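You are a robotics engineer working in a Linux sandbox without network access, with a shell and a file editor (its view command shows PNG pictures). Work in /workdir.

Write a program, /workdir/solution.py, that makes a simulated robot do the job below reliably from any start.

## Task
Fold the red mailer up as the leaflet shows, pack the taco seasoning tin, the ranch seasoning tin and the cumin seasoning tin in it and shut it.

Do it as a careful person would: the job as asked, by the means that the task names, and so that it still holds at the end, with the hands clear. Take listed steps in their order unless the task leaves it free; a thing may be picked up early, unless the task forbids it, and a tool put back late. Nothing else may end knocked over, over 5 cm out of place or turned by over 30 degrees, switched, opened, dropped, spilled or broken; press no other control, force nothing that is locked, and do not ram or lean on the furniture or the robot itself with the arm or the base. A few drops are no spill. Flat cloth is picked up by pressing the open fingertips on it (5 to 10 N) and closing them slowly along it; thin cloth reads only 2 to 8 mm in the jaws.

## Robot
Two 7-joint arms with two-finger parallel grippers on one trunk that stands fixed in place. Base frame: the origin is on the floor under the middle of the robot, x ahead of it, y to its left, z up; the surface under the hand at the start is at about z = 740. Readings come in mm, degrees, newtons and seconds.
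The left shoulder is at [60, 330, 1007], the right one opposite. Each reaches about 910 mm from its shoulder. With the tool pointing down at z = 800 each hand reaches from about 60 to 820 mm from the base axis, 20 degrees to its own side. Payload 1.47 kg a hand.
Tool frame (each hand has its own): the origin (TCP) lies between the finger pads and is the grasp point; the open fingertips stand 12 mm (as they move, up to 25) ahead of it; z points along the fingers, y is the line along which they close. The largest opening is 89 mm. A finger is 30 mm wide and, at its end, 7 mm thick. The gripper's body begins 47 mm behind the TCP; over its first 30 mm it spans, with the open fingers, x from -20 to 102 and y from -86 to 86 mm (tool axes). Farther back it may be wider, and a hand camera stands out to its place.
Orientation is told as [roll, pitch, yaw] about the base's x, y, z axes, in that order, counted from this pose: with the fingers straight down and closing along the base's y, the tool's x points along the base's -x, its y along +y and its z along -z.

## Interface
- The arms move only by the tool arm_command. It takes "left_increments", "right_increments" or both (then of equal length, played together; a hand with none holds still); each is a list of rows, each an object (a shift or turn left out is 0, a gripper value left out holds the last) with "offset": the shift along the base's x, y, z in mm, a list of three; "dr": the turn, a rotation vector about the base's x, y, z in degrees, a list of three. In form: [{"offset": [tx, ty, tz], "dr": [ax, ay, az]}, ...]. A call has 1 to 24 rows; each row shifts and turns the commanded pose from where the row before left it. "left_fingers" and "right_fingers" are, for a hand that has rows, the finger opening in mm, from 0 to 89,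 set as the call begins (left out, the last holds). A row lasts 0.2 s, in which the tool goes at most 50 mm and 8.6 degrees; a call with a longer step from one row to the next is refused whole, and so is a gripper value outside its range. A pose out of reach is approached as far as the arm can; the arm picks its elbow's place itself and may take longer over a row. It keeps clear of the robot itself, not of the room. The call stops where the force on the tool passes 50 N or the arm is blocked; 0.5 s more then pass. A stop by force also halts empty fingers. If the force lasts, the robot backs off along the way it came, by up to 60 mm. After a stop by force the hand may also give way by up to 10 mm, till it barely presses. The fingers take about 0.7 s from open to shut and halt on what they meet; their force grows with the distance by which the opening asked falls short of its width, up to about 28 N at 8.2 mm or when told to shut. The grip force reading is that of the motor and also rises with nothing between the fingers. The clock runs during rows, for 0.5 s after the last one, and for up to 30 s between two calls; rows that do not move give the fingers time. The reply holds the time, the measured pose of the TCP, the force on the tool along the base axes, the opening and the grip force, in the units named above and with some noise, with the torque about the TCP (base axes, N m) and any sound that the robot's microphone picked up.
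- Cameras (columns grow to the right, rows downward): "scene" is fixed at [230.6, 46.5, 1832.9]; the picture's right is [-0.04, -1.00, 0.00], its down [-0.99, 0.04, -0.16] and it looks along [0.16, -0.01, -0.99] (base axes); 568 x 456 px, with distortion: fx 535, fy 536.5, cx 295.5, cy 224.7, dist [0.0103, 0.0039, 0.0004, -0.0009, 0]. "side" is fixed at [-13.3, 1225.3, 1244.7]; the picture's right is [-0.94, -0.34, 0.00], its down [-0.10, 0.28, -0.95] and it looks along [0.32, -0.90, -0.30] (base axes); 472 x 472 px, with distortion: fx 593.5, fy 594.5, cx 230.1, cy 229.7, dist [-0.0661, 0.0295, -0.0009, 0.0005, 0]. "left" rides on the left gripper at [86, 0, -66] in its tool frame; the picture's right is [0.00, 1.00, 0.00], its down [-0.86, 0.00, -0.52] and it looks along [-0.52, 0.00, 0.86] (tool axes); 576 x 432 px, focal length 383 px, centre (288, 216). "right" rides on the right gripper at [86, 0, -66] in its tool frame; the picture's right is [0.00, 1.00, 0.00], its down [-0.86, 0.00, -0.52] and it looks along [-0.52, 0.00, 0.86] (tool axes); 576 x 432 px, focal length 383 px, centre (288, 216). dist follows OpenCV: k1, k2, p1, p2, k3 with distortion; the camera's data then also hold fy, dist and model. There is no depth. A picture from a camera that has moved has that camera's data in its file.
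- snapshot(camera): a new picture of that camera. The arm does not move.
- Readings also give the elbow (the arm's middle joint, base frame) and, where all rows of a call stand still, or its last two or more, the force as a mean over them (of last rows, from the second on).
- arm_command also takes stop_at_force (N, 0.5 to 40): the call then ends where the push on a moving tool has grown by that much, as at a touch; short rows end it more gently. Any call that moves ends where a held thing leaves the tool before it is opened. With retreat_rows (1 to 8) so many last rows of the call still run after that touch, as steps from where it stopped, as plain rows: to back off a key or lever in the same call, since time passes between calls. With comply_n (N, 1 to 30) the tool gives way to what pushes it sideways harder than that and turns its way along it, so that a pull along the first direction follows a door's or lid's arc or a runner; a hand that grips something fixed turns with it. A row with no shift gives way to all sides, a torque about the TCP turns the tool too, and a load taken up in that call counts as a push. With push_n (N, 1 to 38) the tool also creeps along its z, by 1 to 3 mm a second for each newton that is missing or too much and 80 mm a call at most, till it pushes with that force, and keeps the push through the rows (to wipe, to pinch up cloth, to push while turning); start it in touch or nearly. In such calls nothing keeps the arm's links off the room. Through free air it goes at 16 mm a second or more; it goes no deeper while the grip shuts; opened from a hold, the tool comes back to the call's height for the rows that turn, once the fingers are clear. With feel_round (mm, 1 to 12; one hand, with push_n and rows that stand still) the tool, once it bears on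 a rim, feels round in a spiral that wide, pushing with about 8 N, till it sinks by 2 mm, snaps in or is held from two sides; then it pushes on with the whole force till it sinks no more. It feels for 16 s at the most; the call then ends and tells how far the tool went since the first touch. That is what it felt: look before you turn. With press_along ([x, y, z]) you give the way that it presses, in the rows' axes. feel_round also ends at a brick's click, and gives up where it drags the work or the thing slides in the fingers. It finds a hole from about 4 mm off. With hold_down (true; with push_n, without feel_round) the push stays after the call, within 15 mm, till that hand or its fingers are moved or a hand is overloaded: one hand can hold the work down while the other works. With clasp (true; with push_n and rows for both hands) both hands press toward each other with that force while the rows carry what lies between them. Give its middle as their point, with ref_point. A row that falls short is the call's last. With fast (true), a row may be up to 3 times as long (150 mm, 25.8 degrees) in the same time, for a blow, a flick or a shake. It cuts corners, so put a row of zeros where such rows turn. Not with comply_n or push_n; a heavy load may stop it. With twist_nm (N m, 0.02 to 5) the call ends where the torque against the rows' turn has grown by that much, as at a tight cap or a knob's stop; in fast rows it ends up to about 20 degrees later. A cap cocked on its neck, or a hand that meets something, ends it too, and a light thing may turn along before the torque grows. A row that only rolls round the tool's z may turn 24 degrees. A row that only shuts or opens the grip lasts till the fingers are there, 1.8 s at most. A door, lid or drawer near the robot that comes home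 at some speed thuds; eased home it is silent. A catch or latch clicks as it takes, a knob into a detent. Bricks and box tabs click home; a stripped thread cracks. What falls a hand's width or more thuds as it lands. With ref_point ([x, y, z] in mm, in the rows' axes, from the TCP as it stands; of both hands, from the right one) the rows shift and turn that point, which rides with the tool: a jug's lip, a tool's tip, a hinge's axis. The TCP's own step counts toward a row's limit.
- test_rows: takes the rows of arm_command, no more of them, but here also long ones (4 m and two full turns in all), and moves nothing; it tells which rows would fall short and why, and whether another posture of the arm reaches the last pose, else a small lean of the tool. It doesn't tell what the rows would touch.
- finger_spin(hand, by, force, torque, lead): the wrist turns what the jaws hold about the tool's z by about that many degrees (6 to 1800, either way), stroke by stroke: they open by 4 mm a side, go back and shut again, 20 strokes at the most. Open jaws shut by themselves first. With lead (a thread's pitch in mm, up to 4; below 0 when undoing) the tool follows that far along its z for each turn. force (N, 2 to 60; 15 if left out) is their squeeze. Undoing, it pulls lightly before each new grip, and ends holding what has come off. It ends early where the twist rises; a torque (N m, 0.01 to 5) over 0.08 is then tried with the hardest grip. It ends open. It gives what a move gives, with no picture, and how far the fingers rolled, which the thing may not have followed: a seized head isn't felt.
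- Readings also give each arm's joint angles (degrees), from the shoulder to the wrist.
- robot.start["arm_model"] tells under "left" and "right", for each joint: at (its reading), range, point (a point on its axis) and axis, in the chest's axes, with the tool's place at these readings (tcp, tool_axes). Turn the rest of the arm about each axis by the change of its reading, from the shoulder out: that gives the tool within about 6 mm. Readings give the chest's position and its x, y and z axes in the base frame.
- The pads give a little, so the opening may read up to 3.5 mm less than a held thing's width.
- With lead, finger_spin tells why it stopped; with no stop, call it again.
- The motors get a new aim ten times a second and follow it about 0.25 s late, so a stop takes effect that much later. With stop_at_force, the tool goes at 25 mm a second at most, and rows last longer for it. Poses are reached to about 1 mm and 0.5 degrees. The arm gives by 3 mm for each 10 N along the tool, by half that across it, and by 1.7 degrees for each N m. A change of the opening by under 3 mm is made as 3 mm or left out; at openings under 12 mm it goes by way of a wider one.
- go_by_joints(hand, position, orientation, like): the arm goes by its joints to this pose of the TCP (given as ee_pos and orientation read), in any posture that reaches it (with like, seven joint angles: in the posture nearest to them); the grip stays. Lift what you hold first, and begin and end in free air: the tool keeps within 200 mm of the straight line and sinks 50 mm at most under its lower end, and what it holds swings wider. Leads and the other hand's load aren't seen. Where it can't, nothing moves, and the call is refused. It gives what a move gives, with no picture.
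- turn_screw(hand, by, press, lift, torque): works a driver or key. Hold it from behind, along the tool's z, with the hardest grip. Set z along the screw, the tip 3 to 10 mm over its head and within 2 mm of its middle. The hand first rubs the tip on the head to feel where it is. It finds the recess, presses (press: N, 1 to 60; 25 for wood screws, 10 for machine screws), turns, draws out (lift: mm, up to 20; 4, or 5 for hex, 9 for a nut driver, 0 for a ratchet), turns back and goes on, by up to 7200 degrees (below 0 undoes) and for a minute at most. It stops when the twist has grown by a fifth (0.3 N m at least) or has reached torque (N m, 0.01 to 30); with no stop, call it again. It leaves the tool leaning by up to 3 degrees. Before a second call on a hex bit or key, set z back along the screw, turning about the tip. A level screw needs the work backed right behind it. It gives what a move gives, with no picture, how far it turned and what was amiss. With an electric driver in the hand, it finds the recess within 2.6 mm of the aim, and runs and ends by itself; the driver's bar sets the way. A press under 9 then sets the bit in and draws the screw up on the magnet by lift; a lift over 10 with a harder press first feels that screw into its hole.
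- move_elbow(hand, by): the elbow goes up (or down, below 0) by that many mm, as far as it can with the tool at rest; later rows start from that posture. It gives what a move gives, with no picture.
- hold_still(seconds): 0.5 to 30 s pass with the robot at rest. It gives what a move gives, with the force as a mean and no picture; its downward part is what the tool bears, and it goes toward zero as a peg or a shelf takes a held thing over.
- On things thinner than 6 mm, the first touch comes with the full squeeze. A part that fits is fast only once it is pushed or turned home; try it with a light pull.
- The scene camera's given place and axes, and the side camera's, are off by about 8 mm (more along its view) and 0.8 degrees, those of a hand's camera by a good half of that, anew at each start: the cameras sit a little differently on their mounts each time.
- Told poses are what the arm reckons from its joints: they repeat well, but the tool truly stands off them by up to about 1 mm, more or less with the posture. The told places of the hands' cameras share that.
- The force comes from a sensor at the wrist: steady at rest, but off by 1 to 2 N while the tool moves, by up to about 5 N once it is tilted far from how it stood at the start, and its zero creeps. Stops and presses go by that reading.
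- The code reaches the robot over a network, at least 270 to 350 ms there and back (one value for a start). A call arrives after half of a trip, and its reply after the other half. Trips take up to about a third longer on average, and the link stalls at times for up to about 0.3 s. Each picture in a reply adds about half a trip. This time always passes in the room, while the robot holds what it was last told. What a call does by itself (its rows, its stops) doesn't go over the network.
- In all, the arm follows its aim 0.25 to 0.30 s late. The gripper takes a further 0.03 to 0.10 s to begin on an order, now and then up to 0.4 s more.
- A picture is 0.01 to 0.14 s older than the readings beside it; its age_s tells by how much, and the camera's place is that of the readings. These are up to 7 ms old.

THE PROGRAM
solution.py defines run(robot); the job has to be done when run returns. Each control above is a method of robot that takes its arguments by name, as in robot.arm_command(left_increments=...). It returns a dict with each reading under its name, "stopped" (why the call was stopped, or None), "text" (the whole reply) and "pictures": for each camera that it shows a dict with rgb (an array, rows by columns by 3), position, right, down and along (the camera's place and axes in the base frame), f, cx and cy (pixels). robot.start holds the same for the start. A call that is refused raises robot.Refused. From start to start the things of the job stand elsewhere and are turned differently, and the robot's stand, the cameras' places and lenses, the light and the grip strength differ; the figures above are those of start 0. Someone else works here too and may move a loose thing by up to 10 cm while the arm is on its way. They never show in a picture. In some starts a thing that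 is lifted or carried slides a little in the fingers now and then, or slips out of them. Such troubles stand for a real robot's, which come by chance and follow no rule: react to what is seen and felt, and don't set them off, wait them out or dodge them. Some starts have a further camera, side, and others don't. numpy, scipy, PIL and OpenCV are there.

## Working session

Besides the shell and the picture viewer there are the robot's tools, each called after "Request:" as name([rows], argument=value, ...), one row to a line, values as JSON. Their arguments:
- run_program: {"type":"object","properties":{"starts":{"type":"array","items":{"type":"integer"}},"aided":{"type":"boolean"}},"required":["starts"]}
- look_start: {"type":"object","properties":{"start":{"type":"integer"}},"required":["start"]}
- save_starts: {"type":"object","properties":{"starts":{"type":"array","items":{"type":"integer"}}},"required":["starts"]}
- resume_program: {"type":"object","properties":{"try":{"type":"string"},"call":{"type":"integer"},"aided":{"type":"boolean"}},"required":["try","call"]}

Start 0 reads:
t: 0.0
left_ee_pos: [456.2, 364.3, 1071.1]
left_orientation: [-0.1, -0.1, -0.1]
left_wrist_force: [0.0, 0.0, 0.0]
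left_ft_torque: [0.0, 0.0, 0.0]
left_width: 88.7
left_gripper_force: 0.2
left_joint angles: [-62.6, -25.0, 46.3, 115.5, 18.0, 82.7, 158.5]
left_elbow: [52.1, 231.8, 1288.1]
right_ee_pos: [458.0, -67.6, 988.3]
right_orientation: [0.0, 0.0, 0.0]
right_wrist_force: [0.0, 0.0, 0.0]
right_ft_torque: [0.0, 0.0, 0.0]
right_width: 88.7
right_gripper_force: 0.0
right_joint angles: [28.9, 0.5, 4.5, 112.8, 0.0, 66.6, -146.6]
right_elbow: [105.8, -300.0, 1300.1]
chest position: [0.1, -0.0, 1007.0]
chest axes: [[1.0, 0.0004, 0.0], [-0.0004, 1.0, 0.0], [0.0, 0.0, 1.0]]
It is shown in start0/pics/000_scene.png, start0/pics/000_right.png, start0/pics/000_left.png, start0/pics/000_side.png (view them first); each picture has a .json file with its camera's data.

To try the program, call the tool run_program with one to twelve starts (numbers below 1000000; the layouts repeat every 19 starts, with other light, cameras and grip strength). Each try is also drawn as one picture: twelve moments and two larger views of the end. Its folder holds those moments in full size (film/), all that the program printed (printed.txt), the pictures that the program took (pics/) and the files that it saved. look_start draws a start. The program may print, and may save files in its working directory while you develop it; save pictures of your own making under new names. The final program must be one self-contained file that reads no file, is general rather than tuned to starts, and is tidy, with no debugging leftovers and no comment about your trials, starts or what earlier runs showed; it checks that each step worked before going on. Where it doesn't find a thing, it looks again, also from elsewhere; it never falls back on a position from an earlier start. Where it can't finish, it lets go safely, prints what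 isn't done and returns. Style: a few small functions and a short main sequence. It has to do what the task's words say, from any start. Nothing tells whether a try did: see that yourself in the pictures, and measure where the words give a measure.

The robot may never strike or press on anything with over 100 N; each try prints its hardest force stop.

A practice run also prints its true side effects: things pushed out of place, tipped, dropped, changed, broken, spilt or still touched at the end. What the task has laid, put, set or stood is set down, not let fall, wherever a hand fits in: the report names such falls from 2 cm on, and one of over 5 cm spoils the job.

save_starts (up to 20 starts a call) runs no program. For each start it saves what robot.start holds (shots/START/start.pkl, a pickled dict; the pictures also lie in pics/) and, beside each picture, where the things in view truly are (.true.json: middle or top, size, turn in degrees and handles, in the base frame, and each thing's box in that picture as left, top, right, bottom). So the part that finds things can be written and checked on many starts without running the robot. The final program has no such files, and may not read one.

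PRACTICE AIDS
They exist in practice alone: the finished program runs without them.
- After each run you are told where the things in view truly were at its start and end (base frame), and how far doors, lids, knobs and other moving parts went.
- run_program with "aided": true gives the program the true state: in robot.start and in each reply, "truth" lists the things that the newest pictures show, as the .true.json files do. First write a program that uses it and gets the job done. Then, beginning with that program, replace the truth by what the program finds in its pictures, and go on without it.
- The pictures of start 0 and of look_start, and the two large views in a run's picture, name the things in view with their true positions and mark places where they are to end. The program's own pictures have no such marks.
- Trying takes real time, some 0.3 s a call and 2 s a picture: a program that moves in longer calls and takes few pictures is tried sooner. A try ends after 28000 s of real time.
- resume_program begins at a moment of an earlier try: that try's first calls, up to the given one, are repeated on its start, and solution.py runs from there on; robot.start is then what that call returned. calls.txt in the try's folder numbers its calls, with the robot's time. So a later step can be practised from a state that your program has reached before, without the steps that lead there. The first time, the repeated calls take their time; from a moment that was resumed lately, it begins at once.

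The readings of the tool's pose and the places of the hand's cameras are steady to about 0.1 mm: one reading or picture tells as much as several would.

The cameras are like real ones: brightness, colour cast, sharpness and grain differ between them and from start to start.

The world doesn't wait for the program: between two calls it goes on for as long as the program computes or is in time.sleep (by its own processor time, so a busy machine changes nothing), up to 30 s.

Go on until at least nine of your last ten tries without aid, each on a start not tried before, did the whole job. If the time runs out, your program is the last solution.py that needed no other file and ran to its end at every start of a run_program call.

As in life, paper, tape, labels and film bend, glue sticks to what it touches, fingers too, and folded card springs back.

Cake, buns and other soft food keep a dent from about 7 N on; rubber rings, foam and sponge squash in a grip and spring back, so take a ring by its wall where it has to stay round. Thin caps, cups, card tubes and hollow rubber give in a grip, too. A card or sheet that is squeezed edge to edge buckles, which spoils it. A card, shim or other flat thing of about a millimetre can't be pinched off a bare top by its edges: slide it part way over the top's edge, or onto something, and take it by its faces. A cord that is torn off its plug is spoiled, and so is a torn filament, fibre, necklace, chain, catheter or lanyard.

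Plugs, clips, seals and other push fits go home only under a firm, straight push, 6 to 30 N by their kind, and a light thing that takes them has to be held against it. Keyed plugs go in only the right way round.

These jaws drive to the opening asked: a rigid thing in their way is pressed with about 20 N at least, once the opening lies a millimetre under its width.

```bash
cd /workdir; ls -laR . | head -60; nproc; free -g; python3 -c "import sys, numpy, scipy, cv2, PIL; print(sys.version, numpy.__version__, scipy.__version__, cv2.__version__)"
```

```text
.:
total 16
drwxr-xr-x  4 agent agent 4096 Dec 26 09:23 .
drwxr-xr-x 22 root  root  4096 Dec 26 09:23 ..
drwxr-xr-x  2 agent agent 4096 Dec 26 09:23 pics
drwxr-xr-x  3 agent agent 4096 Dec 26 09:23 start0

./pics:
total 8
drwxr-xr-x 2 agent agent 4096 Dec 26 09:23 .
drwxr-xr-x 4 agent agent 4096 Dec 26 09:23 ..

./start0:
total 12
drwxr-xr-x 3 agent agent 4096 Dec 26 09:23 .
drwxr-xr-x 4 agent agent 4096 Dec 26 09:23 ..
drwxr-xr-x 2 agent agent 4096 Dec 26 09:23 pics

./start0/pics:
total 1396
drwxr-xr-x 2 agent agent   4096 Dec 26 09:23 .
drwxr-xr-x 3 agent agent   4096 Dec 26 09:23 ..
-rw-r--r-- 1 agent agent    195 Jan  1  1970 000_left.json
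-rw-r--r-- 1 agent agent 362560 Jan  1  1970 000_left.png
-rw-r--r-- 1 agent agent    194 Jan  1  1970 000_right.json
-rw-r--r-- 1 agent agent 343491 Jan  1  1970 000_right.png
-rw-r--r-- 1 agent agent    271 Jan  1  1970 000_scene.json
-rw-r--r-- 1 agent agent 368255 Jan  1  1970 000_scene.png
-rw-r--r-- 1 agent agent    276 Jan  1  1970 000_side.json
-rw-r--r-- 1 agent agent 324481 Jan  1  1970 000_side.png
2
               total        used        free      shared  buff/cache   available
Mem:               3           0           3           0           0           3
Swap:              0           0           0
3.13.15 (main, Aug  5 2026, 12:25:43) [GCC 15.3.0] 2.3.5 1.16.1 4.12.0
```

View /workdir/start0/pics/000_scene.png

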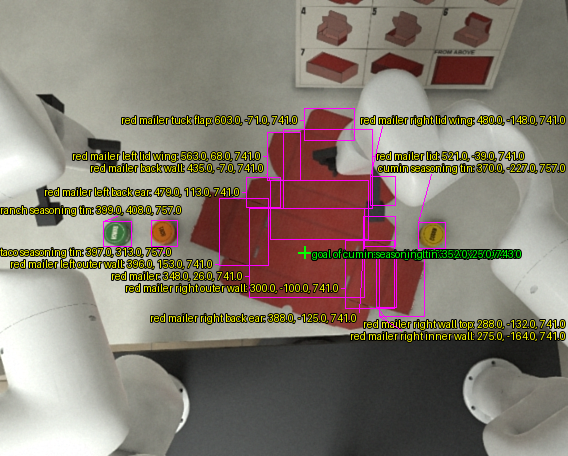

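View /workdir/start0/pics/000_right.png

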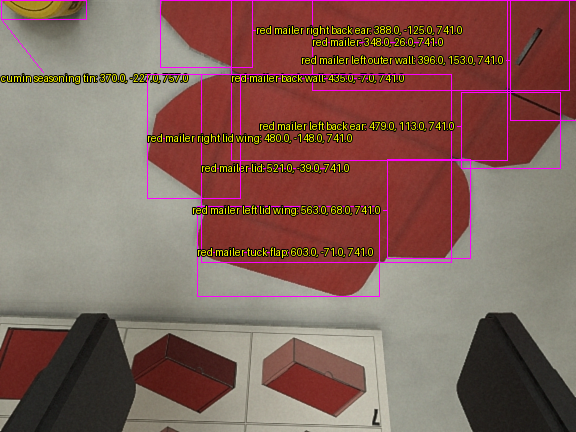

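View /workdir/start0/pics/000_left.png

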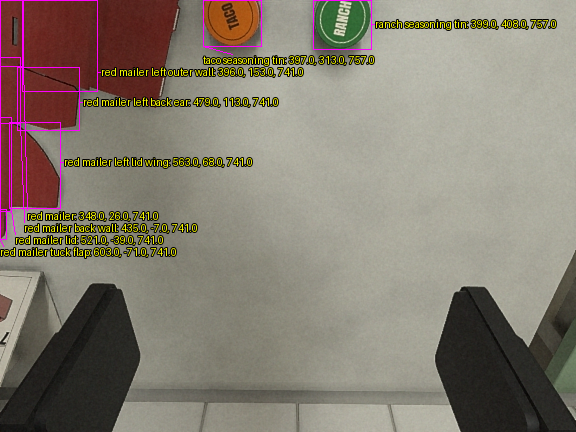

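View /workdir/start0/pics/000_side.png

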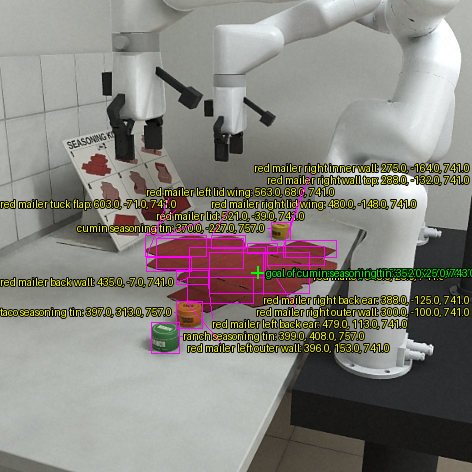

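Request:
save_starts(starts=[0,1,2,3,4,5,6,7,8,9,10,11,12,13,14,15,16,17,18])

```text
shots/0: start.pkl, pics/000_scene.true.json, pics/000_right.true.json, pics/000_left.true.json, pics/000_side.true.json
shots/1: start.pkl, pics/000_scene.true.json, pics/000_right.true.json, pics/000_left.true.json, pics/000_side.true.json
shots/2: start.pkl, pics/000_scene.true.json, pics/000_right.true.json, pics/000_left.true.json, pics/000_side.true.json
shots/3: start.pkl, pics/000_scene.true.json, pics/000_right.true.json, pics/000_left.true.json, pics/000_side.true.json
shots/4: start.pkl, pics/000_scene.true.json, pics/000_right.true.json, pics/000_left.true.json, pics/000_side.true.json
shots/5: start.pkl, pics/000_scene.true.json, pics/000_right.true.json, pics/000_left.true.json, pics/000_side.true.json
shots/6: start.pkl, pics/000_scene.true.json, pics/000_right.true.json, pics/000_left.true.json, pics/000_side.true.json
shots/7: start.pkl, pics/000_scene.true.json, pics/000_right.true.json, pics/000_left.true.json, pics/000_side.true.json
shots/8: start.pkl, pics/000_scene.true.json, pics/000_right.true.json, pics/000_left.true.json, pics/000_side.true.json
shots/9: start.pkl, pics/000_scene.true.json, pics/000_right.true.json, pics/000_left.true.json, pics/000_side.true.json
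shots/10: start.pkl, pics/000_scene.true.json, pics/000_right.true.json, pics/000_left.true.json, pics/000_side.true.json
shots/11: start.pkl, pics/000_scene.true.json, pics/000_right.true.json, pics/000_left.true.json, pics/000_side.true.json
shots/12: start.pkl, pics/000_scene.true.json, pics/000_right.true.json, pics/000_left.true.json, pics/000_side.true.json
shots/13: start.pkl, pics/000_scene.true.json, pics/000_right.true.json, pics/000_left.true.json, pics/000_side.true.json
shots/14: start.pkl, pics/000_scene.true.json, pics/000_right.true.json, pics/000_left.true.json, pics/000_side.true.json
shots/15: start.pkl, pics/000_scene.true.json, pics/000_right.true.json, pics/000_left.true.json, pics/000_side.true.json
shots/16: start.pkl, pics/000_scene.true.json, pics/000_right.true.json, pics/000_left.true.json, pics/000_side.true.json
shots/17: start.pkl, pics/000_scene.true.json, pics/000_right.true.json, pics/000_left.true.json, pics/000_side.true.json
shots/18: start.pkl, pics/000_scene.true.json, pics/000_right.true.json, pics/000_left.true.json, pics/000_side.true.json
```

```bash
cd /workdir; cat start0/pics/*.json; ls -R shots | head -40
```

```text
{"position": [369.6, 364.9, 1137.4], "right": [-0.0004, 1.0, -0.0023], "down": [0.8563, 0.0016, 0.5165], "along": [0.5165, -0.0017, -0.8563], "f": 383.0, "cx": 288.0, "cy": 216.0, "age_s": 0.048}{"position": [370.8, -67.8, 1053.4], "right": [-0.0021, 1.0, -0.0007], "down": [0.8565, 0.0021, 0.5162], "along": [0.5162, 0.0005, -0.8565], "f": 383.0, "cx": 288.0, "cy": 216.0, "age_s": 0.032}{"position": [230.6, 46.5, 1832.9], "right": [-0.037, -0.9993, 0.0], "down": [-0.986, 0.0365, -0.1625], "along": [0.1624, -0.006, -0.9867], "f": 535.0, "cx": 295.5, "cy": 224.7, "fy": 536.5, "dist": [0.0103, 0.0039, 0.0004, -0.0009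, 0], "model": "radial", "age_s": 0.039}{"position": [-13.3, 1225.3, 1244.7], "right": [-0.9414, -0.3374, 0.0], "down": [-0.102, 0.2846, -0.9532], "along": [0.3216, -0.8973, -0.3023], "f": 593.5, "cx": 230.1, "cy": 229.7, "fy": 594.5, "dist": [-0.0661, 0.0295, -0.0009, 0.0005, 0], "model": "radial", "age_s": 0.029}shots:
0
1
10
11
12
13
14
15
16
17
18
2
3
4
5
6
7
8
9

shots/0:
pics
start.pkl

shots/0/pics:
000_left.json
000_left.png
000_left.true.json
000_right.json
000_right.png
000_right.true.json
000_scene.json
000_scene.png
000_scene.true.json
000_side.json
000_side.png
000_side.true.json

shots/1:
```

```bash
cd /workdir; cat shots/0/pics/000_scene.true.json; echo; python3 -c "
import pickle
s=pickle.load(open('shots/0/start.pkl','rb'))
for k,v in s.items():
    if k=='pictures':
        for c,p in v.items(): print(c,{a:(b.shape if a=='rgb' else b) for a,b in p.items()})
    else: print(k,repr(v))
"
```

```text
{"time_s": 0.0, "things": [{"name": "red mailer", "centre": [348.0, 26.0, 741.0], "size": [206.0, 123.0, 3.0], "yaw": -111.0, "tilt": 0, "foot_top_z": [740.0, 743.0], "box": [249, 208, 364, 297]}, {"name": "taco seasoning tin", "centre": [397.0, 313.0, 757.0], "size": [47.0, 47.0, 34.0], "yaw": -162.0, "tilt": 0, "foot_top_z": [740.0, 774.0], "box": [151, 220, 177, 246]}, {"name": "red mailer inside", "top": [352.0, 25.0, 743.0], "size": [162.0, 96.0], "yaw": -111.0}, {"name": "ranch seasoning tin", "centre": [399.0, 408.0, 757.0], "size": [47.0, 47.0, 34.0], "yaw": 171.0, "tilt": 0, "foot_top_z": [740.0, 774.0], "box": [103, 221, 131, 246]}, {"name": "cumin seasoning tin", "centre": [370.0, -227.0, 757.0], "size": [47.0, 47.0, 34.0], "yaw": -20.0, "tilt": 0, "foot_top_z": [740.0, 774.0], "box": [418, 222, 445, 248]}, {"name": "red mailer back wall", "centre":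 [435.0, -7.0, 741.0], "moves": "turns", "axis": [-0.36, -0.93, 0.0], "pivot": [406.0, 4.0, 741.0], "now": -0.0, "shut_open": [90.0, 0.0], "box": [270, 180, 368, 239]}, {"name": "red mailer lid", "centre": [521.0, -39.0, 741.0], "moves": "turns", "axis": [-0.36, -0.93, 0.0], "pivot": [465.0, -18.0, 741.0], "now": -0.0, "shut_open": [90.0, 0.0], "box": [283, 129, 372, 208]}, {"name": "red mailer right lid wing", "centre": [480.0, -148.0, 741.0], "handles": [[484.0, -173.0, 741.0]], "moves": "turns", "axis": [-0.93, 0.36, 0.0], "pivot": [486.0, -125.0, 741.0], "now": 0.0, "shut_open": [90.0, 0.0], "box": [370, 176, 395, 205]}, {"name": "red mailer right back ear", "centre": [388.0, -125.0, 741.0], "handles": [[377.0, -144.0, 741.0]], "moves": "turns", "axis": [-0.93, 0.36, 0.0], "pivot": [400.0, -100.0, 741.0], "now": 0.0, "shut_open": [90.0, 0.0], "box": [363, 216, 395, 246]}, {"name": "red mailer tuck flap", "centre": [603.0, -71.0, 741.0], "handles": [[621.0, -78.0, 741.0]], "moves": "turns", "axis": [-0.36, -0.93, 0.0], "pivot": [576.0, -61.0, 741.0], "now": -0.0, "shut_open": [90.0, 0.0], "box": [304, 108, 354, 140]}, {"name": "red mailer right outer wall", "centre": [300.0, -100.0, 741.0], "moves": "turns", "axis": [-0.93, 0.36, 0.0], "pivot": [311.0, -70.0, 741.0], "now": 0.0, "shut_open": [90.0, 0.0], "box": [345, 240, 394, 308]}, {"name": "red mailer left lid wing", "centre": [563.0, 68.0, 741.0], "handles": [[583.0, 84.0, 741.0]], "moves": "turns", "axis": [0.93, -0.36, 0.0], "pivot": [552.0, 47.0, 741.0], "now": 0.0, "shut_open": [90.0, 0.0], "box": [267, 132, 300, 180]}, {"name": "red mailer left back ear", "centre": [479.0, 113.0, 741.0], "handles": [[484.0, 135.0, 741.0]], "moves": "turns", "axis": [0.93, -0.36, 0.0], "pivot": [471.0, 86.0, 741.0], "now": 0.0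, "shut_open": [90.0, 0.0], "box": [246, 177, 280, 207]}, {"name": "red mailer right wall top", "centre": [288.0, -132.0, 741.0], "moves": "turns", "axis": [-0.93, 0.36, 0.0], "pivot": [289.0, -129.0, 741.0], "now": 0.0, "shut_open": [90.0, 0.0], "box": [376, 251, 396, 307]}, {"name": "red mailer right inner wall", "centre": [275.0, -164.0, 741.0], "handles": [[267.0, -186.0, 741.0]], "moves": "turns", "axis": [-0.93, 0.36, 0.0], "pivot": [286.0, -135.0, 741.0], "now": 0.0, "shut_open": [90.0, 0.0], "box": [379, 251, 424, 316]}, {"name": "red mailer left outer wall", "centre": [396.0, 153.0, 741.0], "moves": "turns", "axis": [0.93, -0.36, 0.0], "pivot": [385.0, 123.0, 741.0], "now": 0.0, "shut_open": [90.0, 0.0], "box": [219, 198, 268, 265]}]}
stopped None
text 't: 0.0\nleft_ee_pos: [456.2, 364.3, 1071.1]\nleft_orientation: [-0.1, -0.1, -0.1]\nleft_wrist_force: [0.0, 0.0, 0.0]\nleft_ft_torque: [0.0, 0.0, 0.0]\nleft_width: 88.7\nleft_gripper_force: 0.2\nleft_joint angles: [-62.6, -25.0, 46.3, 115.5, 18.0, 82.7, 158.5]\nleft_elbow: [52.1, 231.8, 1288.1]\nright_ee_pos: [458.0, -67.6, 988.3]\nright_orientation: [0.0, 0.0, 0.0]\nright_wrist_force: [0.0, 0.0, 0.0]\nright_ft_torque: [0.0, 0.0, 0.0]\nright_width: 88.7\nright_gripper_force: 0.0\nright_joint angles: [28.9, 0.5, 4.5, 112.8, 0.0, 66.6, -146.6]\nright_elbow: [105.8, -300.0, 1300.1]\nchest position: [0.1, -0.0, 1007.0]\nchest axes: [[1.0, 0.0004, 0.0], [-0.0004, 1.0, 0.0], [0.0, 0.0, 1.0]]'
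t 0.0
left_ee_pos [456.2, 364.3, 1071.1]
left_orientation [-0.1, -0.1, -0.1]
left_wrist_force [0.0, 0.0, 0.0]
left_ft_torque [0.0, 0.0, 0.0]
left_width 88.7
left_gripper_force 0.2
left_joint angles [-62.6, -25.0, 46.3, 115.5, 18.0, 82.7, 158.5]
left_elbow [52.1, 231.8, 1288.1]
right_ee_pos [458.0, -67.6, 988.3]
right_orientation [0.0, 0.0, 0.0]
right_wrist_force [0.0, 0.0, 0.0]
right_ft_torque [0.0, 0.0, 0.0]
right_width 88.7
right_gripper_force 0.0
right_joint angles [28.9, 0.5, 4.5, 112.8, 0.0, 66.6, -146.6]
right_elbow [105.8, -300.0, 1300.1]
chest position [0.1, -0.0, 1007.0]
chest axes [[1.0, 0.0004, 0.0], [-0.0004, 1.0, 0.0], [0.0, 0.0, 1.0]]
scene {'position': array([ 230.6,   46.5, 1832.9]), 'right': array([-0.037 , -0.9993,  0.    ]), 'down': array([-0.986 ,  0.0365, -0.1625]), 'along': array([ 0.1624, -0.006 , -0.9867]), 'f': 535.0, 'cx': 295.5, 'cy': 224.7, 'fy': 536.5, 'dist': array([ 0.0103,  0.0039,  0.0004, -0.0009,  0.    ]), 'model': 'radial', 'age_s': 0.039, 'rgb': (456, 568, 3)}
right {'position': array([ 370.8,  -67.8, 1053.4]), 'right': array([-2.1e-03,  1.0e+00, -7.0e-04]), 'down': array([0.8565, 0.0021, 0.5162]), 'along': array([ 5.162e-01,  5.000e-04, -8.565e-01]), 'f': 383.0, 'cx': 288.0, 'cy': 216.0, 'age_s': 0.032, 'rgb': (432, 576, 3)}
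left {'position': array([ 369.6,  364.9, 1137.4]), 'right': array([-4.0e-04,  1.0e+00, -2.3e-03]), 'down': array([0.8563, 0.0016, 0.5165]), 'along': array([ 0.5165, -0.0017, -0.8563]), 'f': 383.0, 'cx': 288.0, 'cy': 216.0, 'age_s': 0.048, 'rgb': (432, 576, 3)}
side {'position': array([ -13.3, 1225.3, 1244.7]), 'right': array([-0.9414, -0.3374,  0.    ]), 'down': array([-0.102 ,  0.2846, -0.9532]), 'along': array([ 0.3216, -0.8973, -0.3023]), 'f': 593.5, 'cx': 230.1, 'cy': 229.7, 'fy': 594.5, 'dist': array([-0.0661,  0.0295, -0.0009,  0.0005,  0.    ]), 'model': 'radial', 'age_s': 0.029, 'rgb': (472, 472, 3)}
arm_model {'left': {'at': [-62.56, -25.04, 46.32, 115.48, 18.05, 82.73, 158.5], 'range': [[-175.0, 175.0], [-116.0, 118.0], [-175.0, 175.0], [-3.0, 181.0], [-175.0, 175.0], [-95.0, 178.0], [-175.0, 175.0]], 'point': [[60.0, 330.0, 0.0], [60.0, 330.0, 0.0], [2.9, 219.9, 265.5], [51.7, 231.6, 280.8], [385.4, 336.7, 310.8], [385.4, 336.7, 310.8], [456.3, 364.4, 213.9]], 'axis': [[0.0, 0.0, -1.0], [-0.8875, 0.4607, 0.0], [0.195, 0.3756, -0.906], [-0.311, 0.8998, 0.3061], [-0.9236, -0.3621, 0.1259], [-0.3651, 0.931, -0.0013], [-0.0011, 0.001, 1.0]], 'slides': [False, False, False, False, False, False, False], 'tcp': [456.4, 364.2, 64.1], 'tool_axes': [[-1.0, 0.0016, -0.0011], [0.0016, 1.0, -0.001], [0.0011, -0.001, -1.0]]}, 'right': {'at': [28.93, 0.52, 4.46, 112.81, -0.04, 66.62, -146.6], 'range': [[-175.0, 175.0], [-116.0, 118.0], [-175.0, 175.0], [-3.0, 181.0], [-175.0, 175.0], [-95.0, 178.0], [-175.0, 175.0]], 'point': [[60.0, -330.0, 0.0], [60.0, -330.0, 0.0], [62.3, -328.7, 293.0], [106.2, -299.8, 292.5], [394.3, -109.8, 228.1], [394.3, -109.8, 228.1], [457.8, -67.9, 131.1]], 'axis': [[0.0, 0.0, 1.0], [-0.4838, 0.8752, 0.0], [0.0079, 0.0044, 1.0], [-0.5504, 0.8349,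 0.0007], [0.7665, 0.5056, -0.396], [-0.5507, 0.8347, 0.0], [0.0008, 0.0005, -1.0]], 'slides': [False, False, False, False, False, False, False], 'tcp': [458.0, -67.8, -18.7], 'tool_axes': [[-1.0, -0.0003, -0.0008], [-0.0003, 1.0, 0.0005], [0.0008, 0.0005, -1.0]]}}
```

```bash
cd /workdir; mkdir -p v; python3 -c "
import cv2,numpy as np
ims=[cv2.imread(f'shots/{i}/pics/000_scene.png') for i in range(19)]
print([i.shape for i in ims])
ims=[cv2.resize(i,(568,456)) for i in ims]
for k in range(0,19,6):
    L=ims[k:k+6]
    while len(L)<6: L.append(np.zeros_like(ims[0]))
    cv2.imwrite(f'v/sc{k}.png',np.vstack([np.hstack(L[:3]),np.hstack(L[3:])]))
"
```

```text
[(456, 568, 3), (456, 568, 3), (456, 568, 3), (456, 568, 3), (456, 568, 3), (456, 568, 3), (456, 568, 3), (456, 568, 3), (456, 568, 3), (456, 568, 3), (456, 568, 3), (456, 568, 3), (456, 568, 3), (456, 568, 3), (456, 568, 3), (456, 568, 3), (456, 568, 3), (456, 568, 3), (456, 568, 3)]
```

View /workdir/v/sc0.png

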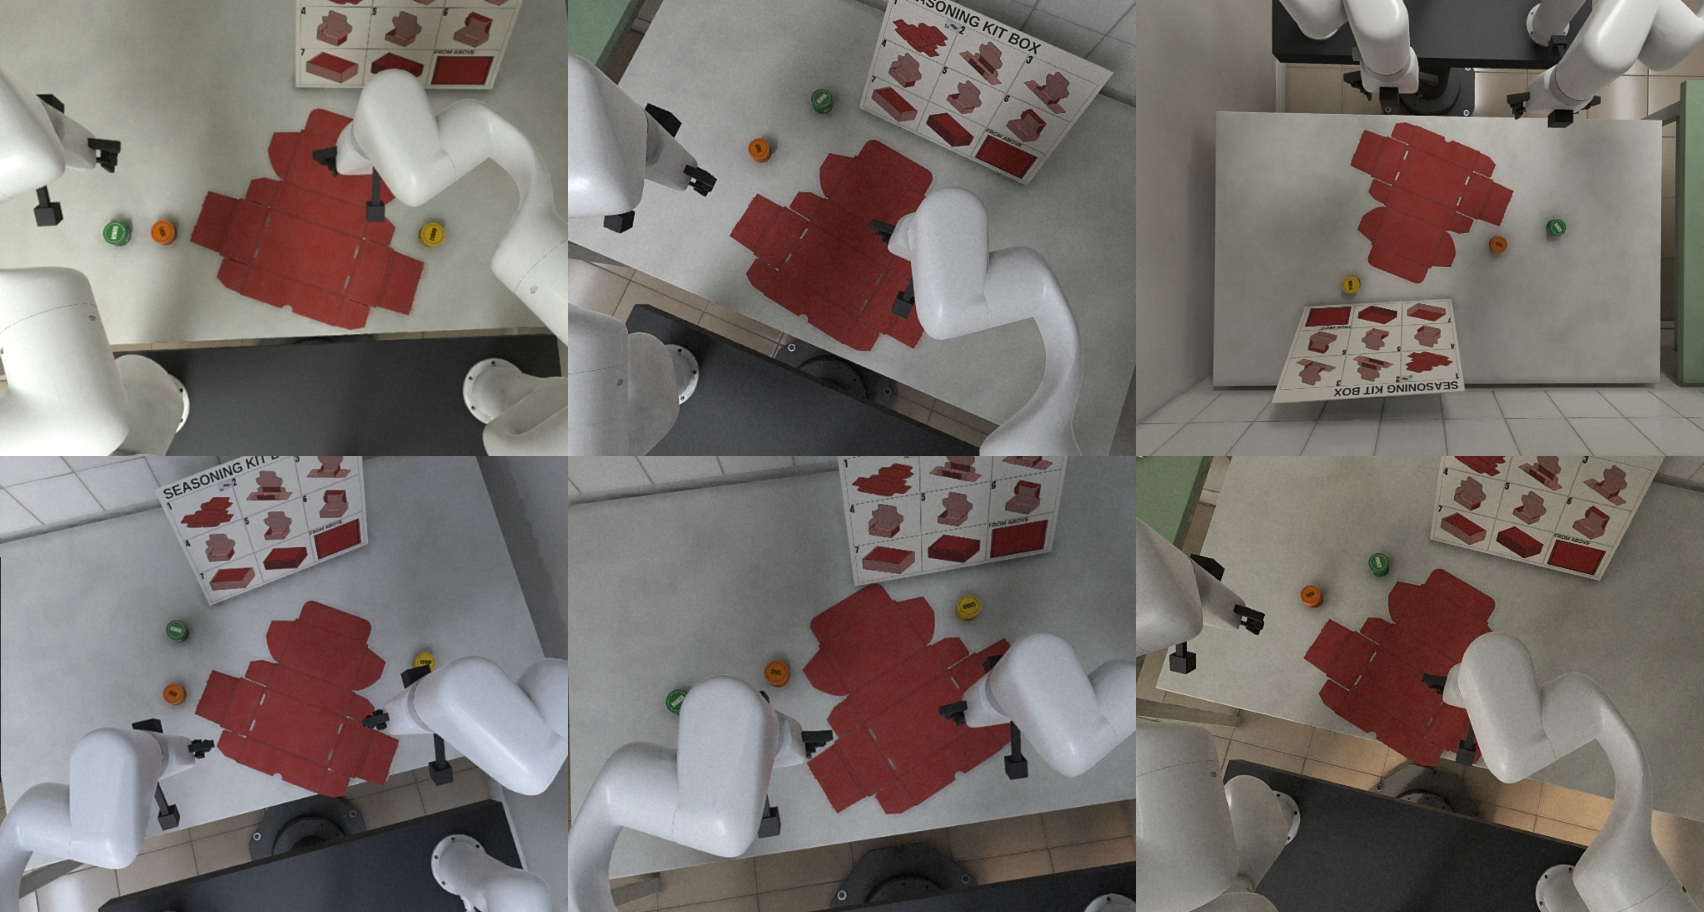

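View /workdir/v/sc6.png

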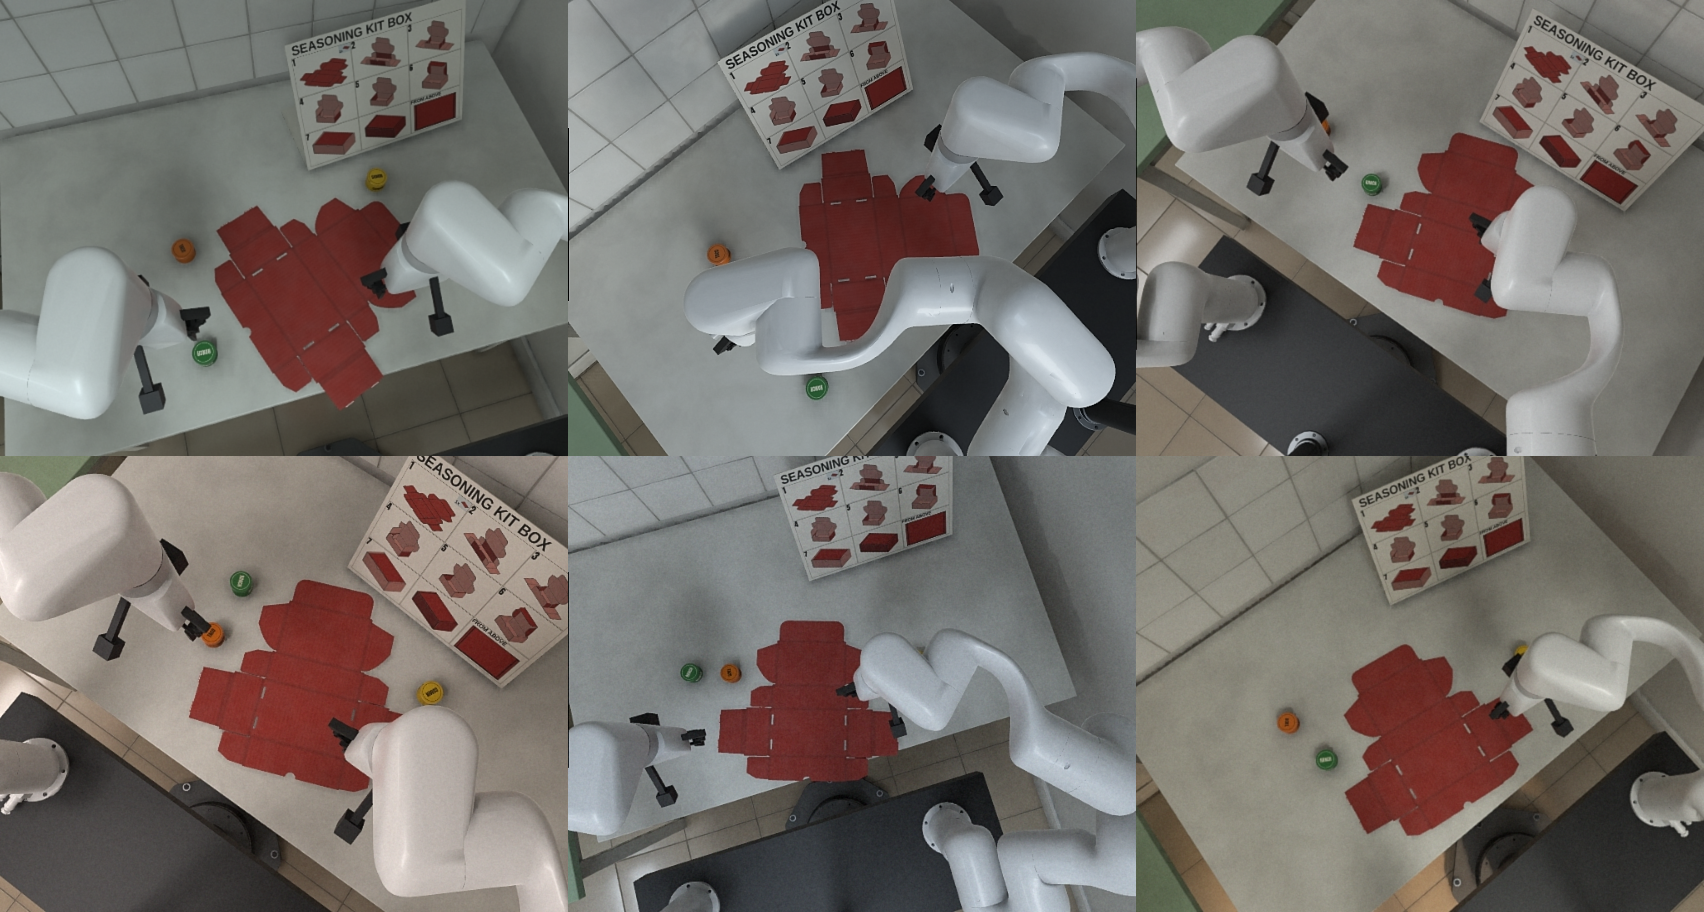

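View /workdir/v/sc12.png

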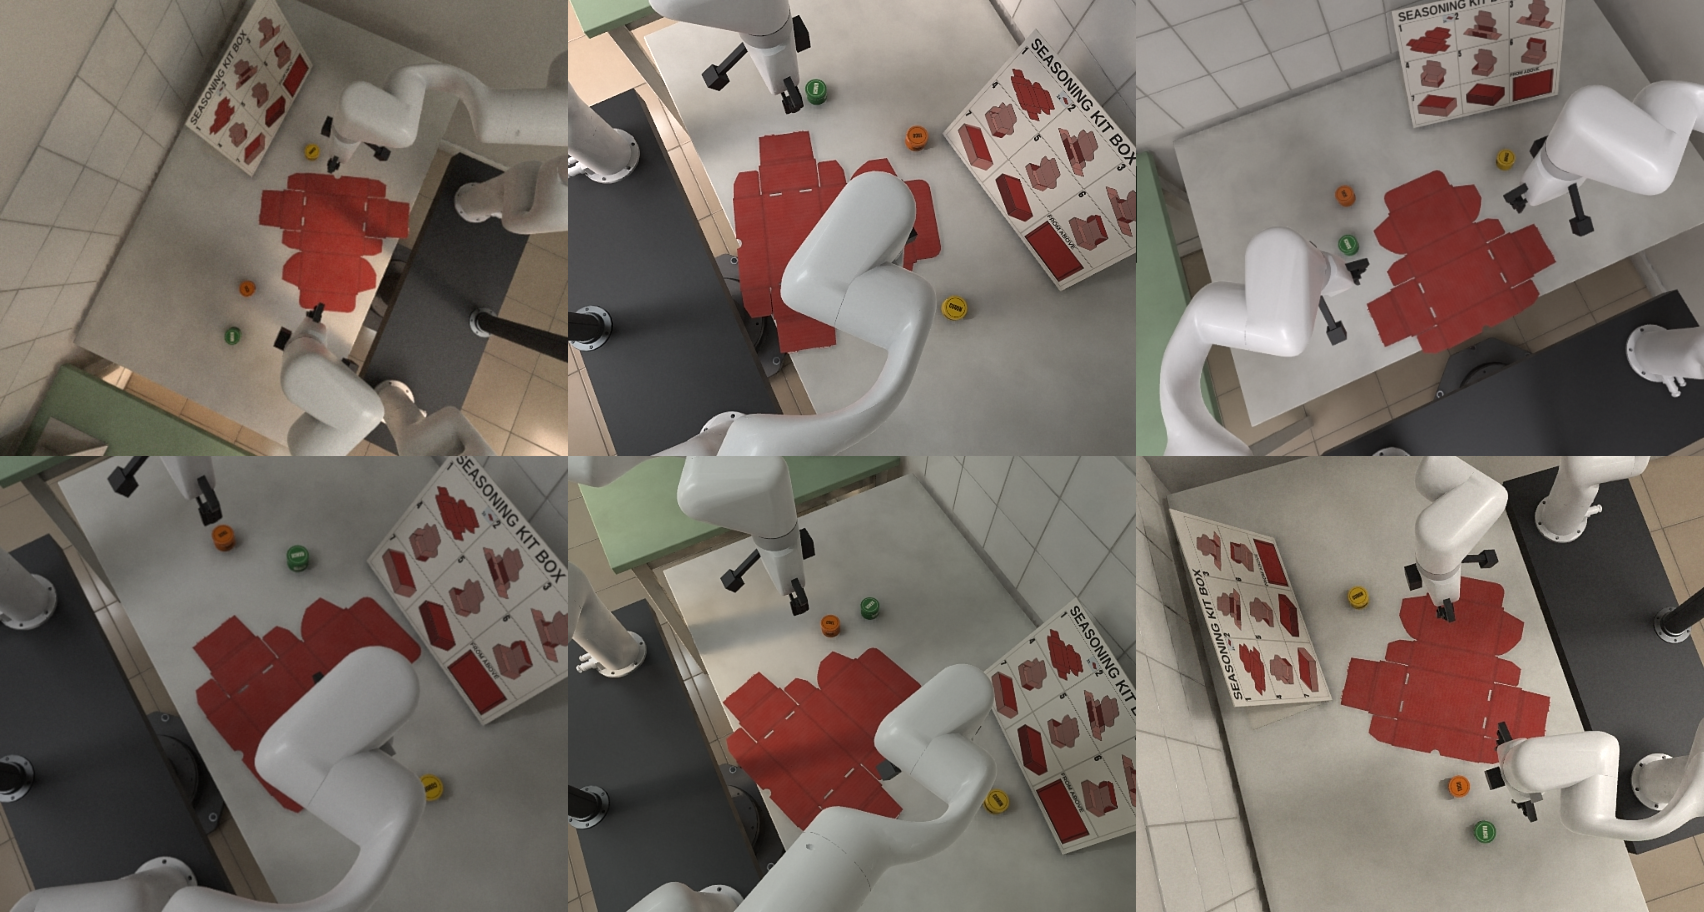

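```bash
cd /workdir; python3 -c "
import json,glob,pickle
for i in range(19):
    T={}
    for f in glob.glob(f'shots/{i}/pics/*.true.json'):
        for t in json.load(open(f))['things']: T.setdefault(t['name'],t)
    s=pickle.load(open(f'shots/{i}/start.pkl','rb'))
    m=T['red mailer']
    print(i,m['centre'],m['size'],m['yaw'],T.get('red mailer inside',{}).get('size'),'|',[ (n[:4],[int(x) for x in T[n]['centre']],T[n]['size'][::2]) for n in T if 'tin' in n], list(s['pictures']), s['chest position'], s['left_ee_pos'],s['right_ee_pos'])
print(sorted(T))
"
```

```text
0 [348.0, 26.0, 741.0] [206.0, 123.0, 3.0] -111.0 [162.0, 96.0] | [('taco', [397, 313, 757], [47.0, 34.0]), ('ranc', [399, 408, 757], [47.0, 34.0]), ('cumi', [370, -227, 757], [47.0, 34.0])] ['scene', 'right', 'left', 'side'] [0.1, -0.0, 1007.0] [456.2, 364.3, 1071.1] [458.0, -67.6, 988.3]
1 [394.0, 101.0, 741.0] [206.0, 123.0, 3.0] -98.0 [162.0, 96.0] | [('taco', [573, 354, 757], [47.0, 34.0]), ('ranc', [733, 273, 757], [47.0, 34.0]), ('cumi', [562, -131, 757], [47.0, 34.0])] ['scene', 'right', 'left', 'side'] [-0.1, -0.1, 1006.9] [420.3, 346.1, 1081.3] [461.3, -35.9, 1020.2]
2 [512.0, -2.0, 741.0] [206.0, 123.0, 3.0] -111.0 [162.0, 96.0] | [('taco', [701, 188, 757], [47.0, 34.0]), ('ranc', [651, 357, 757], [47.0, 34.0]), ('cumi', [817, -230, 757], [47.0, 34.0])] ['scene', 'right', 'left', 'side'] [-0.0, 0.1, 1007.1] [415.5, 203.9, 1081.6] [380.1, -95.2, 1071.0]
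3 [440.0, -52.0, 741.0] [206.0, 123.0, 3.0] -125.0 [162.0, 96.0] | [('taco', [580, 203, 757], [47.0, 34.0]), ('ranc', [726, 166, 757], [47.0, 34.0]), ('cumi', [509, -378, 757], [47.0, 34.0])] ['scene', 'right', 'left', 'side'] [0.1, 0.0, 1007.0] [429.9, 170.4, 998.7] [402.9, -228.7, 1057.5]
4 [481.0, -57.0, 741.0] [206.0, 123.0, 3.0] -66.0 [162.0, 96.0] | [('taco', [615, 215, 757], [47.0, 34.0]), ('ranc', [585, 406, 757], [47.0, 34.0]), ('cumi', [695, -182, 757], [47.0, 34.0])] ['scene', 'right', 'left', 'side'] [0.2, -0.1, 1007.0] [420.0, 194.6, 1079.3] [444.9, -126.6, 988.5]
5 [408.0, 124.0, 741.0] [206.0, 123.0, 3.0] -108.0 [162.0, 96.0] | [('taco', [572, 380, 757], [47.0, 34.0]), ('ranc', [684, 246, 757], [47.0, 34.0]), ('cumi', [446, -171, 757], [47.0, 34.0])] ['scene', 'right', 'left', 'side'] [0.0, 0.0, 1007.0] [420.6, 392.7, 1073.3] [390.8, -27.7, 1061.7]
6 [526.0, 24.0, 741.0] [206.0, 123.0, 3.0] -160.0 [162.0, 96.0] | [('taco', [690, 234, 757], [47.0, 34.0]), ('ranc', [460, 229, 757], [47.0, 34.0]), ('cumi', [751, -235, 757], [47.0, 34.0])] ['scene', 'right', 'left', 'side'] [-0.1, -0.1, 1007.0] [439.0, 251.6, 1051.8] [440.5, -142.3, 997.8]
7 [537.0, 122.0, 741.0] [206.0, 123.0, 3.0] 143.0 [162.0, 96.0] | [('taco', [724, 380, 757], [47.0, 34.0]), ('ranc', [344, 408, 757], [47.0, 34.0]), ('cumi', [529, -196, 757], [47.0, 34.0])] ['scene', 'right', 'left', 'side'] [0.0, -0.0, 1007.1] [489.8, 358.9, 999.0] [459.3, -55.7, 976.9]
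8 [438.0, -17.0, 741.0] [206.0, 123.0, 3.0] -73.0 [162.0, 96.0] | [('taco', [508, 432, 757], [47.0, 34.0]), ('ranc', [462, 239, 757], [47.0, 34.0]), ('cumi', [623, -175, 757], [47.0, 34.0])] ['scene', 'right', 'left', 'side'] [-0.0, -0.2, 1007.0] [385.4, 256.7, 1081.1] [450.0, -108.2, 1014.0]
9 [451.0, -59.0, 741.0] [206.0, 123.0, 3.0] -70.0 [162.0, 96.0] | [('taco', [486, 201, 757], [47.0, 34.0]), ('ranc', [614, 218, 757], [47.0, 34.0]), ('cumi', [638, -244, 757], [47.0, 34.0])] ['scene', 'right', 'left', 'side'] [0.0, 0.0, 1007.1] [428.9, 173.0, 1071.3] [418.5, -198.2, 1076.5]
10 [393.0, -57.0, 741.0] [206.0, 123.0, 3.0] -108.0 [162.0, 96.0] | [('taco', [600, 96, 757], [47.0, 34.0]), ('ranc', [631, 195, 757], [47.0, 34.0]), ('cumi', [492, -385, 757], [47.0, 34.0])] ['scene', 'right', 'left', 'side'] [-0.0, -0.2, 1007.1] [430.5, 169.7, 1015.8] [427.3, -254.2, 1041.0]
11 [448.0, 17.0, 741.0] [206.0, 123.0, 3.0] -97.0 [162.0, 96.0] | [('taco', [744, 251, 757], [47.0, 34.0]), ('ranc', [614, 229, 757], [47.0, 34.0]), ('cumi', [521, -308, 757], [47.0, 34.0])] ['scene', 'right', 'left', 'side'] [0.1, -0.0, 1006.9] [333.7, 622.0, 1039.4] [433.5, -161.7, 1003.8]
12 [446.0, -113.0, 741.0] [206.0, 123.0, 3.0] 19.0 [162.0, 96.0] | [('taco', [594, 209, 757], [47.0, 34.0]), ('ranc', [573, 353, 757], [47.0, 34.0]), ('cumi', [591, -260, 757], [47.0, 34.0])] ['scene', 'right', 'left', 'side'] [-0.0, -0.1, 1007.0] [412.5, 210.2, 1081.5] [508.1, -230.2, 985.5]
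13 [345.0, -13.0, 741.0] [206.0, 123.0, 3.0] -109.0 [162.0, 96.0] | [('taco', [675, 61, 757], [47.0, 34.0]), ('ranc', [526, 261, 757], [47.0, 34.0]), ('cumi', [567, -297, 757], [47.0, 34.0])] ['scene', 'right', 'left', 'side'] [0.1, -0.0, 1007.0] [435.3, 157.0, 1032.7] [427.5, -178.1, 1062.2]
14 [385.0, 10.0, 741.0] [206.0, 123.0, 3.0] -88.0 [162.0, 96.0] | [('taco', [709, 197, 757], [47.0, 34.0]), ('ranc', [582, 234, 757], [47.0, 34.0]), ('cumi', [635, -228, 757], [47.0, 34.0])] ['scene', 'right', 'left', 'side'] [0.1, 0.0, 1007.1] [444.1, 268.3, 1002.8] [438.1, -149.4, 1055.8]
15 [414.0, -156.0, 741.0] [206.0, 123.0, 3.0] -79.0 [162.0, 96.0] | [('taco', [489, 248, 757], [47.0, 34.0]), ('ranc', [602, 123, 757], [47.0, 34.0]), ('cumi', [572, -413, 757], [47.0, 34.0])] ['scene', 'right', 'left', 'side'] [0.1, -0.2, 1007.1] [439.2, 145.9, 1061.3] [440.6, -288.5, 1034.8]
16 [359.0, -114.0, 741.0] [206.0, 123.0, 3.0] -72.0 [162.0, 96.0] | [('taco', [547, 151, 757], [47.0, 34.0]), ('ranc', [658, 150, 757], [47.0, 34.0]), ('cumi', [662, -400, 757], [47.0, 34.0])] ['scene', 'right', 'left', 'side'] [0.1, 0.0, 1007.1] [453.0, 96.2, 1037.2] [535.2, -298.7, 989.3]
17 [462.0, 13.0, 741.0] [206.0, 123.0, 3.0] 151.0 [162.0, 96.0] | [('taco', [493, 207, 757], [47.0, 34.0]), ('ranc', [469, 316, 757], [47.0, 34.0]), ('cumi', [585, -276, 757], [47.0, 34.0])] ['scene', 'right', 'left', 'side'] [-0.0, -0.1, 1007.0] [410.6, 213.5, 1029.6] [437.7, -150.4, 1039.9]
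18 [329.0, -117.0, 741.0] [206.0, 123.0, 3.0] -73.0 [162.0, 96.0] | [('taco', [413, 299, 757], [47.0, 34.0]), ('ranc', [422, 157, 757], [47.0, 34.0]), ('cumi', [464, -384, 757], [47.0, 34.0])] ['scene', 'right', 'left', 'side'] [0.0, -0.1, 1007.0] [583.5, 203.3, 978.4] [450.1, -261.8, 972.9]
['cumin seasoning tin', 'ranch seasoning tin', 'red mailer', 'red mailer back wall', 'red mailer front wall', 'red mailer inside', 'red mailer left lid wing', 'red mailer lid', 'red mailer right back ear', 'red mailer right front ear', 'red mailer right inner wall', 'red mailer right lid wing', 'red mailer right outer wall', 'red mailer right wall top', 'red mailer tuck flap', 'taco seasoning tin']
```

```bash
cd /workdir; python3 -c "
import cv2,numpy as np
a=cv2.imread('shots/13/pics/000_scene.png')[20:300,370:568]
b=cv2.imread('shots/6/pics/000_scene.png')[0:180,275:480]
cv2.imwrite('v/a.png',cv2.resize(b,None,fx=6,fy=6,interpolation=cv2.INTER_CUBIC))
"
```

```text
(no output)
```

View /workdir/v/a.png

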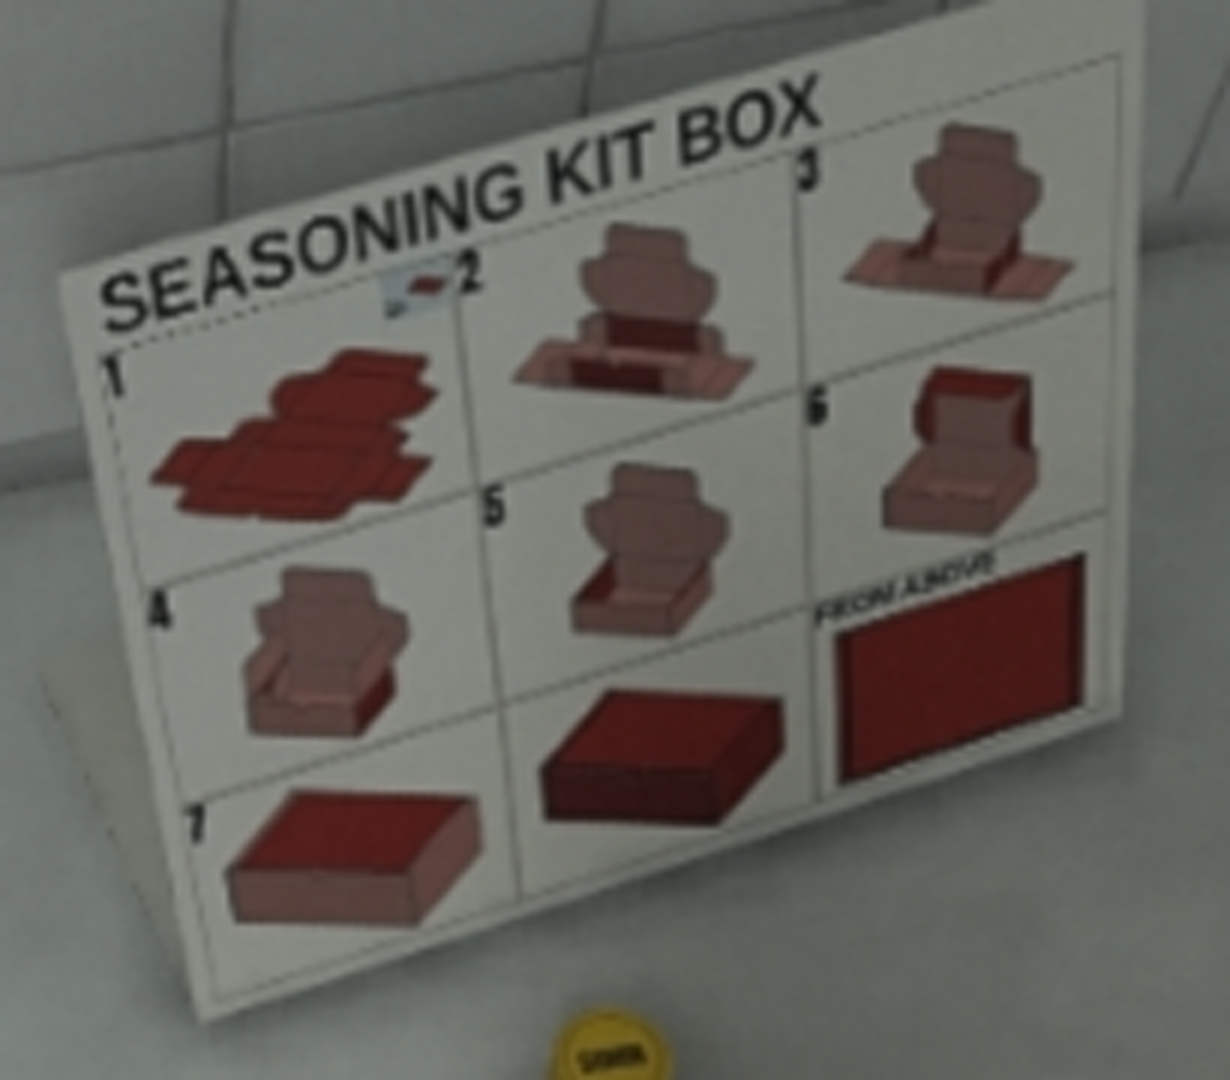

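```bash
cd /workdir; python3 -c "
import json,glob,pickle,numpy as np,collections
D=collections.defaultdict(lambda: collections.defaultdict(list))
for i in range(19):
    T={}
    for f in glob.glob(f'shots/{i}/pics/*.true.json'):
        for t in json.load(open(f))['things']: T.setdefault(t['name'],t)
    m=T['red mailer']; c=np.array(m['centre']); 
    d=np.array(T['red mailer lid']['pivot'])-np.array(T['red mailer back wall']['pivot'])
    a=np.radians(m['yaw']); 
    if 'red mailer tuck flap' in T:
        d=np.array(T['red mailer tuck flap']['handles'][0])-c; a=np.arctan2(d[1],d[0])-np.pi/2
    R=np.array([[np.cos(a),np.sin(a),0],[-np.sin(a),np.cos(a),0],[0,0,1]])
    for n,t in T.items():
        if 'mailer' not in n: continue
        for k in ('centre','pivot','top'):
            if k in t: D[n][k].append(R@(np.array(t[k])-c))
        if 'handles' in t: D[n]['h'].append(R@(np.array(t['handles'][0])-c))
        if 'axis' in t: D[n]['axis'].append(R@np.array(t['axis'])); D[n]['so'].append(t['shut_open'])
np.set_printoptions(precision=1,suppress=True)
for n in sorted(D):
    print(n,len(D[n]['centre']),*[f'{k}={np.mean(v,0)}' for k,v in D[n].items() if len(v)])
"
```

```text
Traceback (most recent call last):
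  File "<string>", line 9, in <module>
    d=np.array(T['red mailer lid']['pivot'])-np.array(T['red mailer back wall']['pivot'])
               ~^^^^^^^^^^^^^^^^^^
KeyError: 'red mailer lid'
```

```bash
cd /workdir; cat > solution.py <<'EOF'
import numpy as np
from scipy.spatial.transform import Rotation as Rot
import cv2
R0 = np.diag([-1.,1,-1])
def ori2R(o): return Rot.from_euler('xyz',o,degrees=True).as_matrix()@R0
def run(robot):
    st=robot.start
    cur={h:[np.array(st[h+'_ee_pos']),ori2R(st[h+'_orientation'])] for h in('left','right')}
    def go(h,p,o,f=None):
        p=np.array(p,float);R=ori2R(o)
        d=p-cur[h][0]; rv=Rot.from_matrix(R@cur[h][1].T).as_rotvec(degrees=True)
        n=int(max(np.linalg.norm(d)/35,np.linalg.norm(rv)/7))+1
        kw={h+'_increments':[{'offset':list(d/n),'dr':list(rv/n)}]*n}
        if f is not None: kw[h+'_fingers']=f
        r=robot.arm_command(**kw)
        cur[h]=[p,R]
        print(r['text'], list(r.keys()), list(r.get('pictures',{})))
        return r
    go('right',[600,-170,960],[0,-20,0])
    robot.snapshot(camera='right')
    go('right',[620,-170,900],[0,-35,0])
    robot.snapshot(camera='right')
    go('right',[450,-20,1020],[0,31,-21])
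    robot.snapshot(camera='right')
    robot.snapshot(camera='side')
    go('right',[300,-120,840],[0,31,-21],0)
    robot.snapshot(camera='right')
    robot.snapshot(camera='side')
    r=robot.snapshot(camera='scene')
    print(r)
    print(robot.test_rows(right_increments=[{'offset':[500,0,0]},{'offset':[100,0,0]}]))
    print([x for x in dir(robot) if not x.startswith('_')])
EOF
```

```text
(no output)
```

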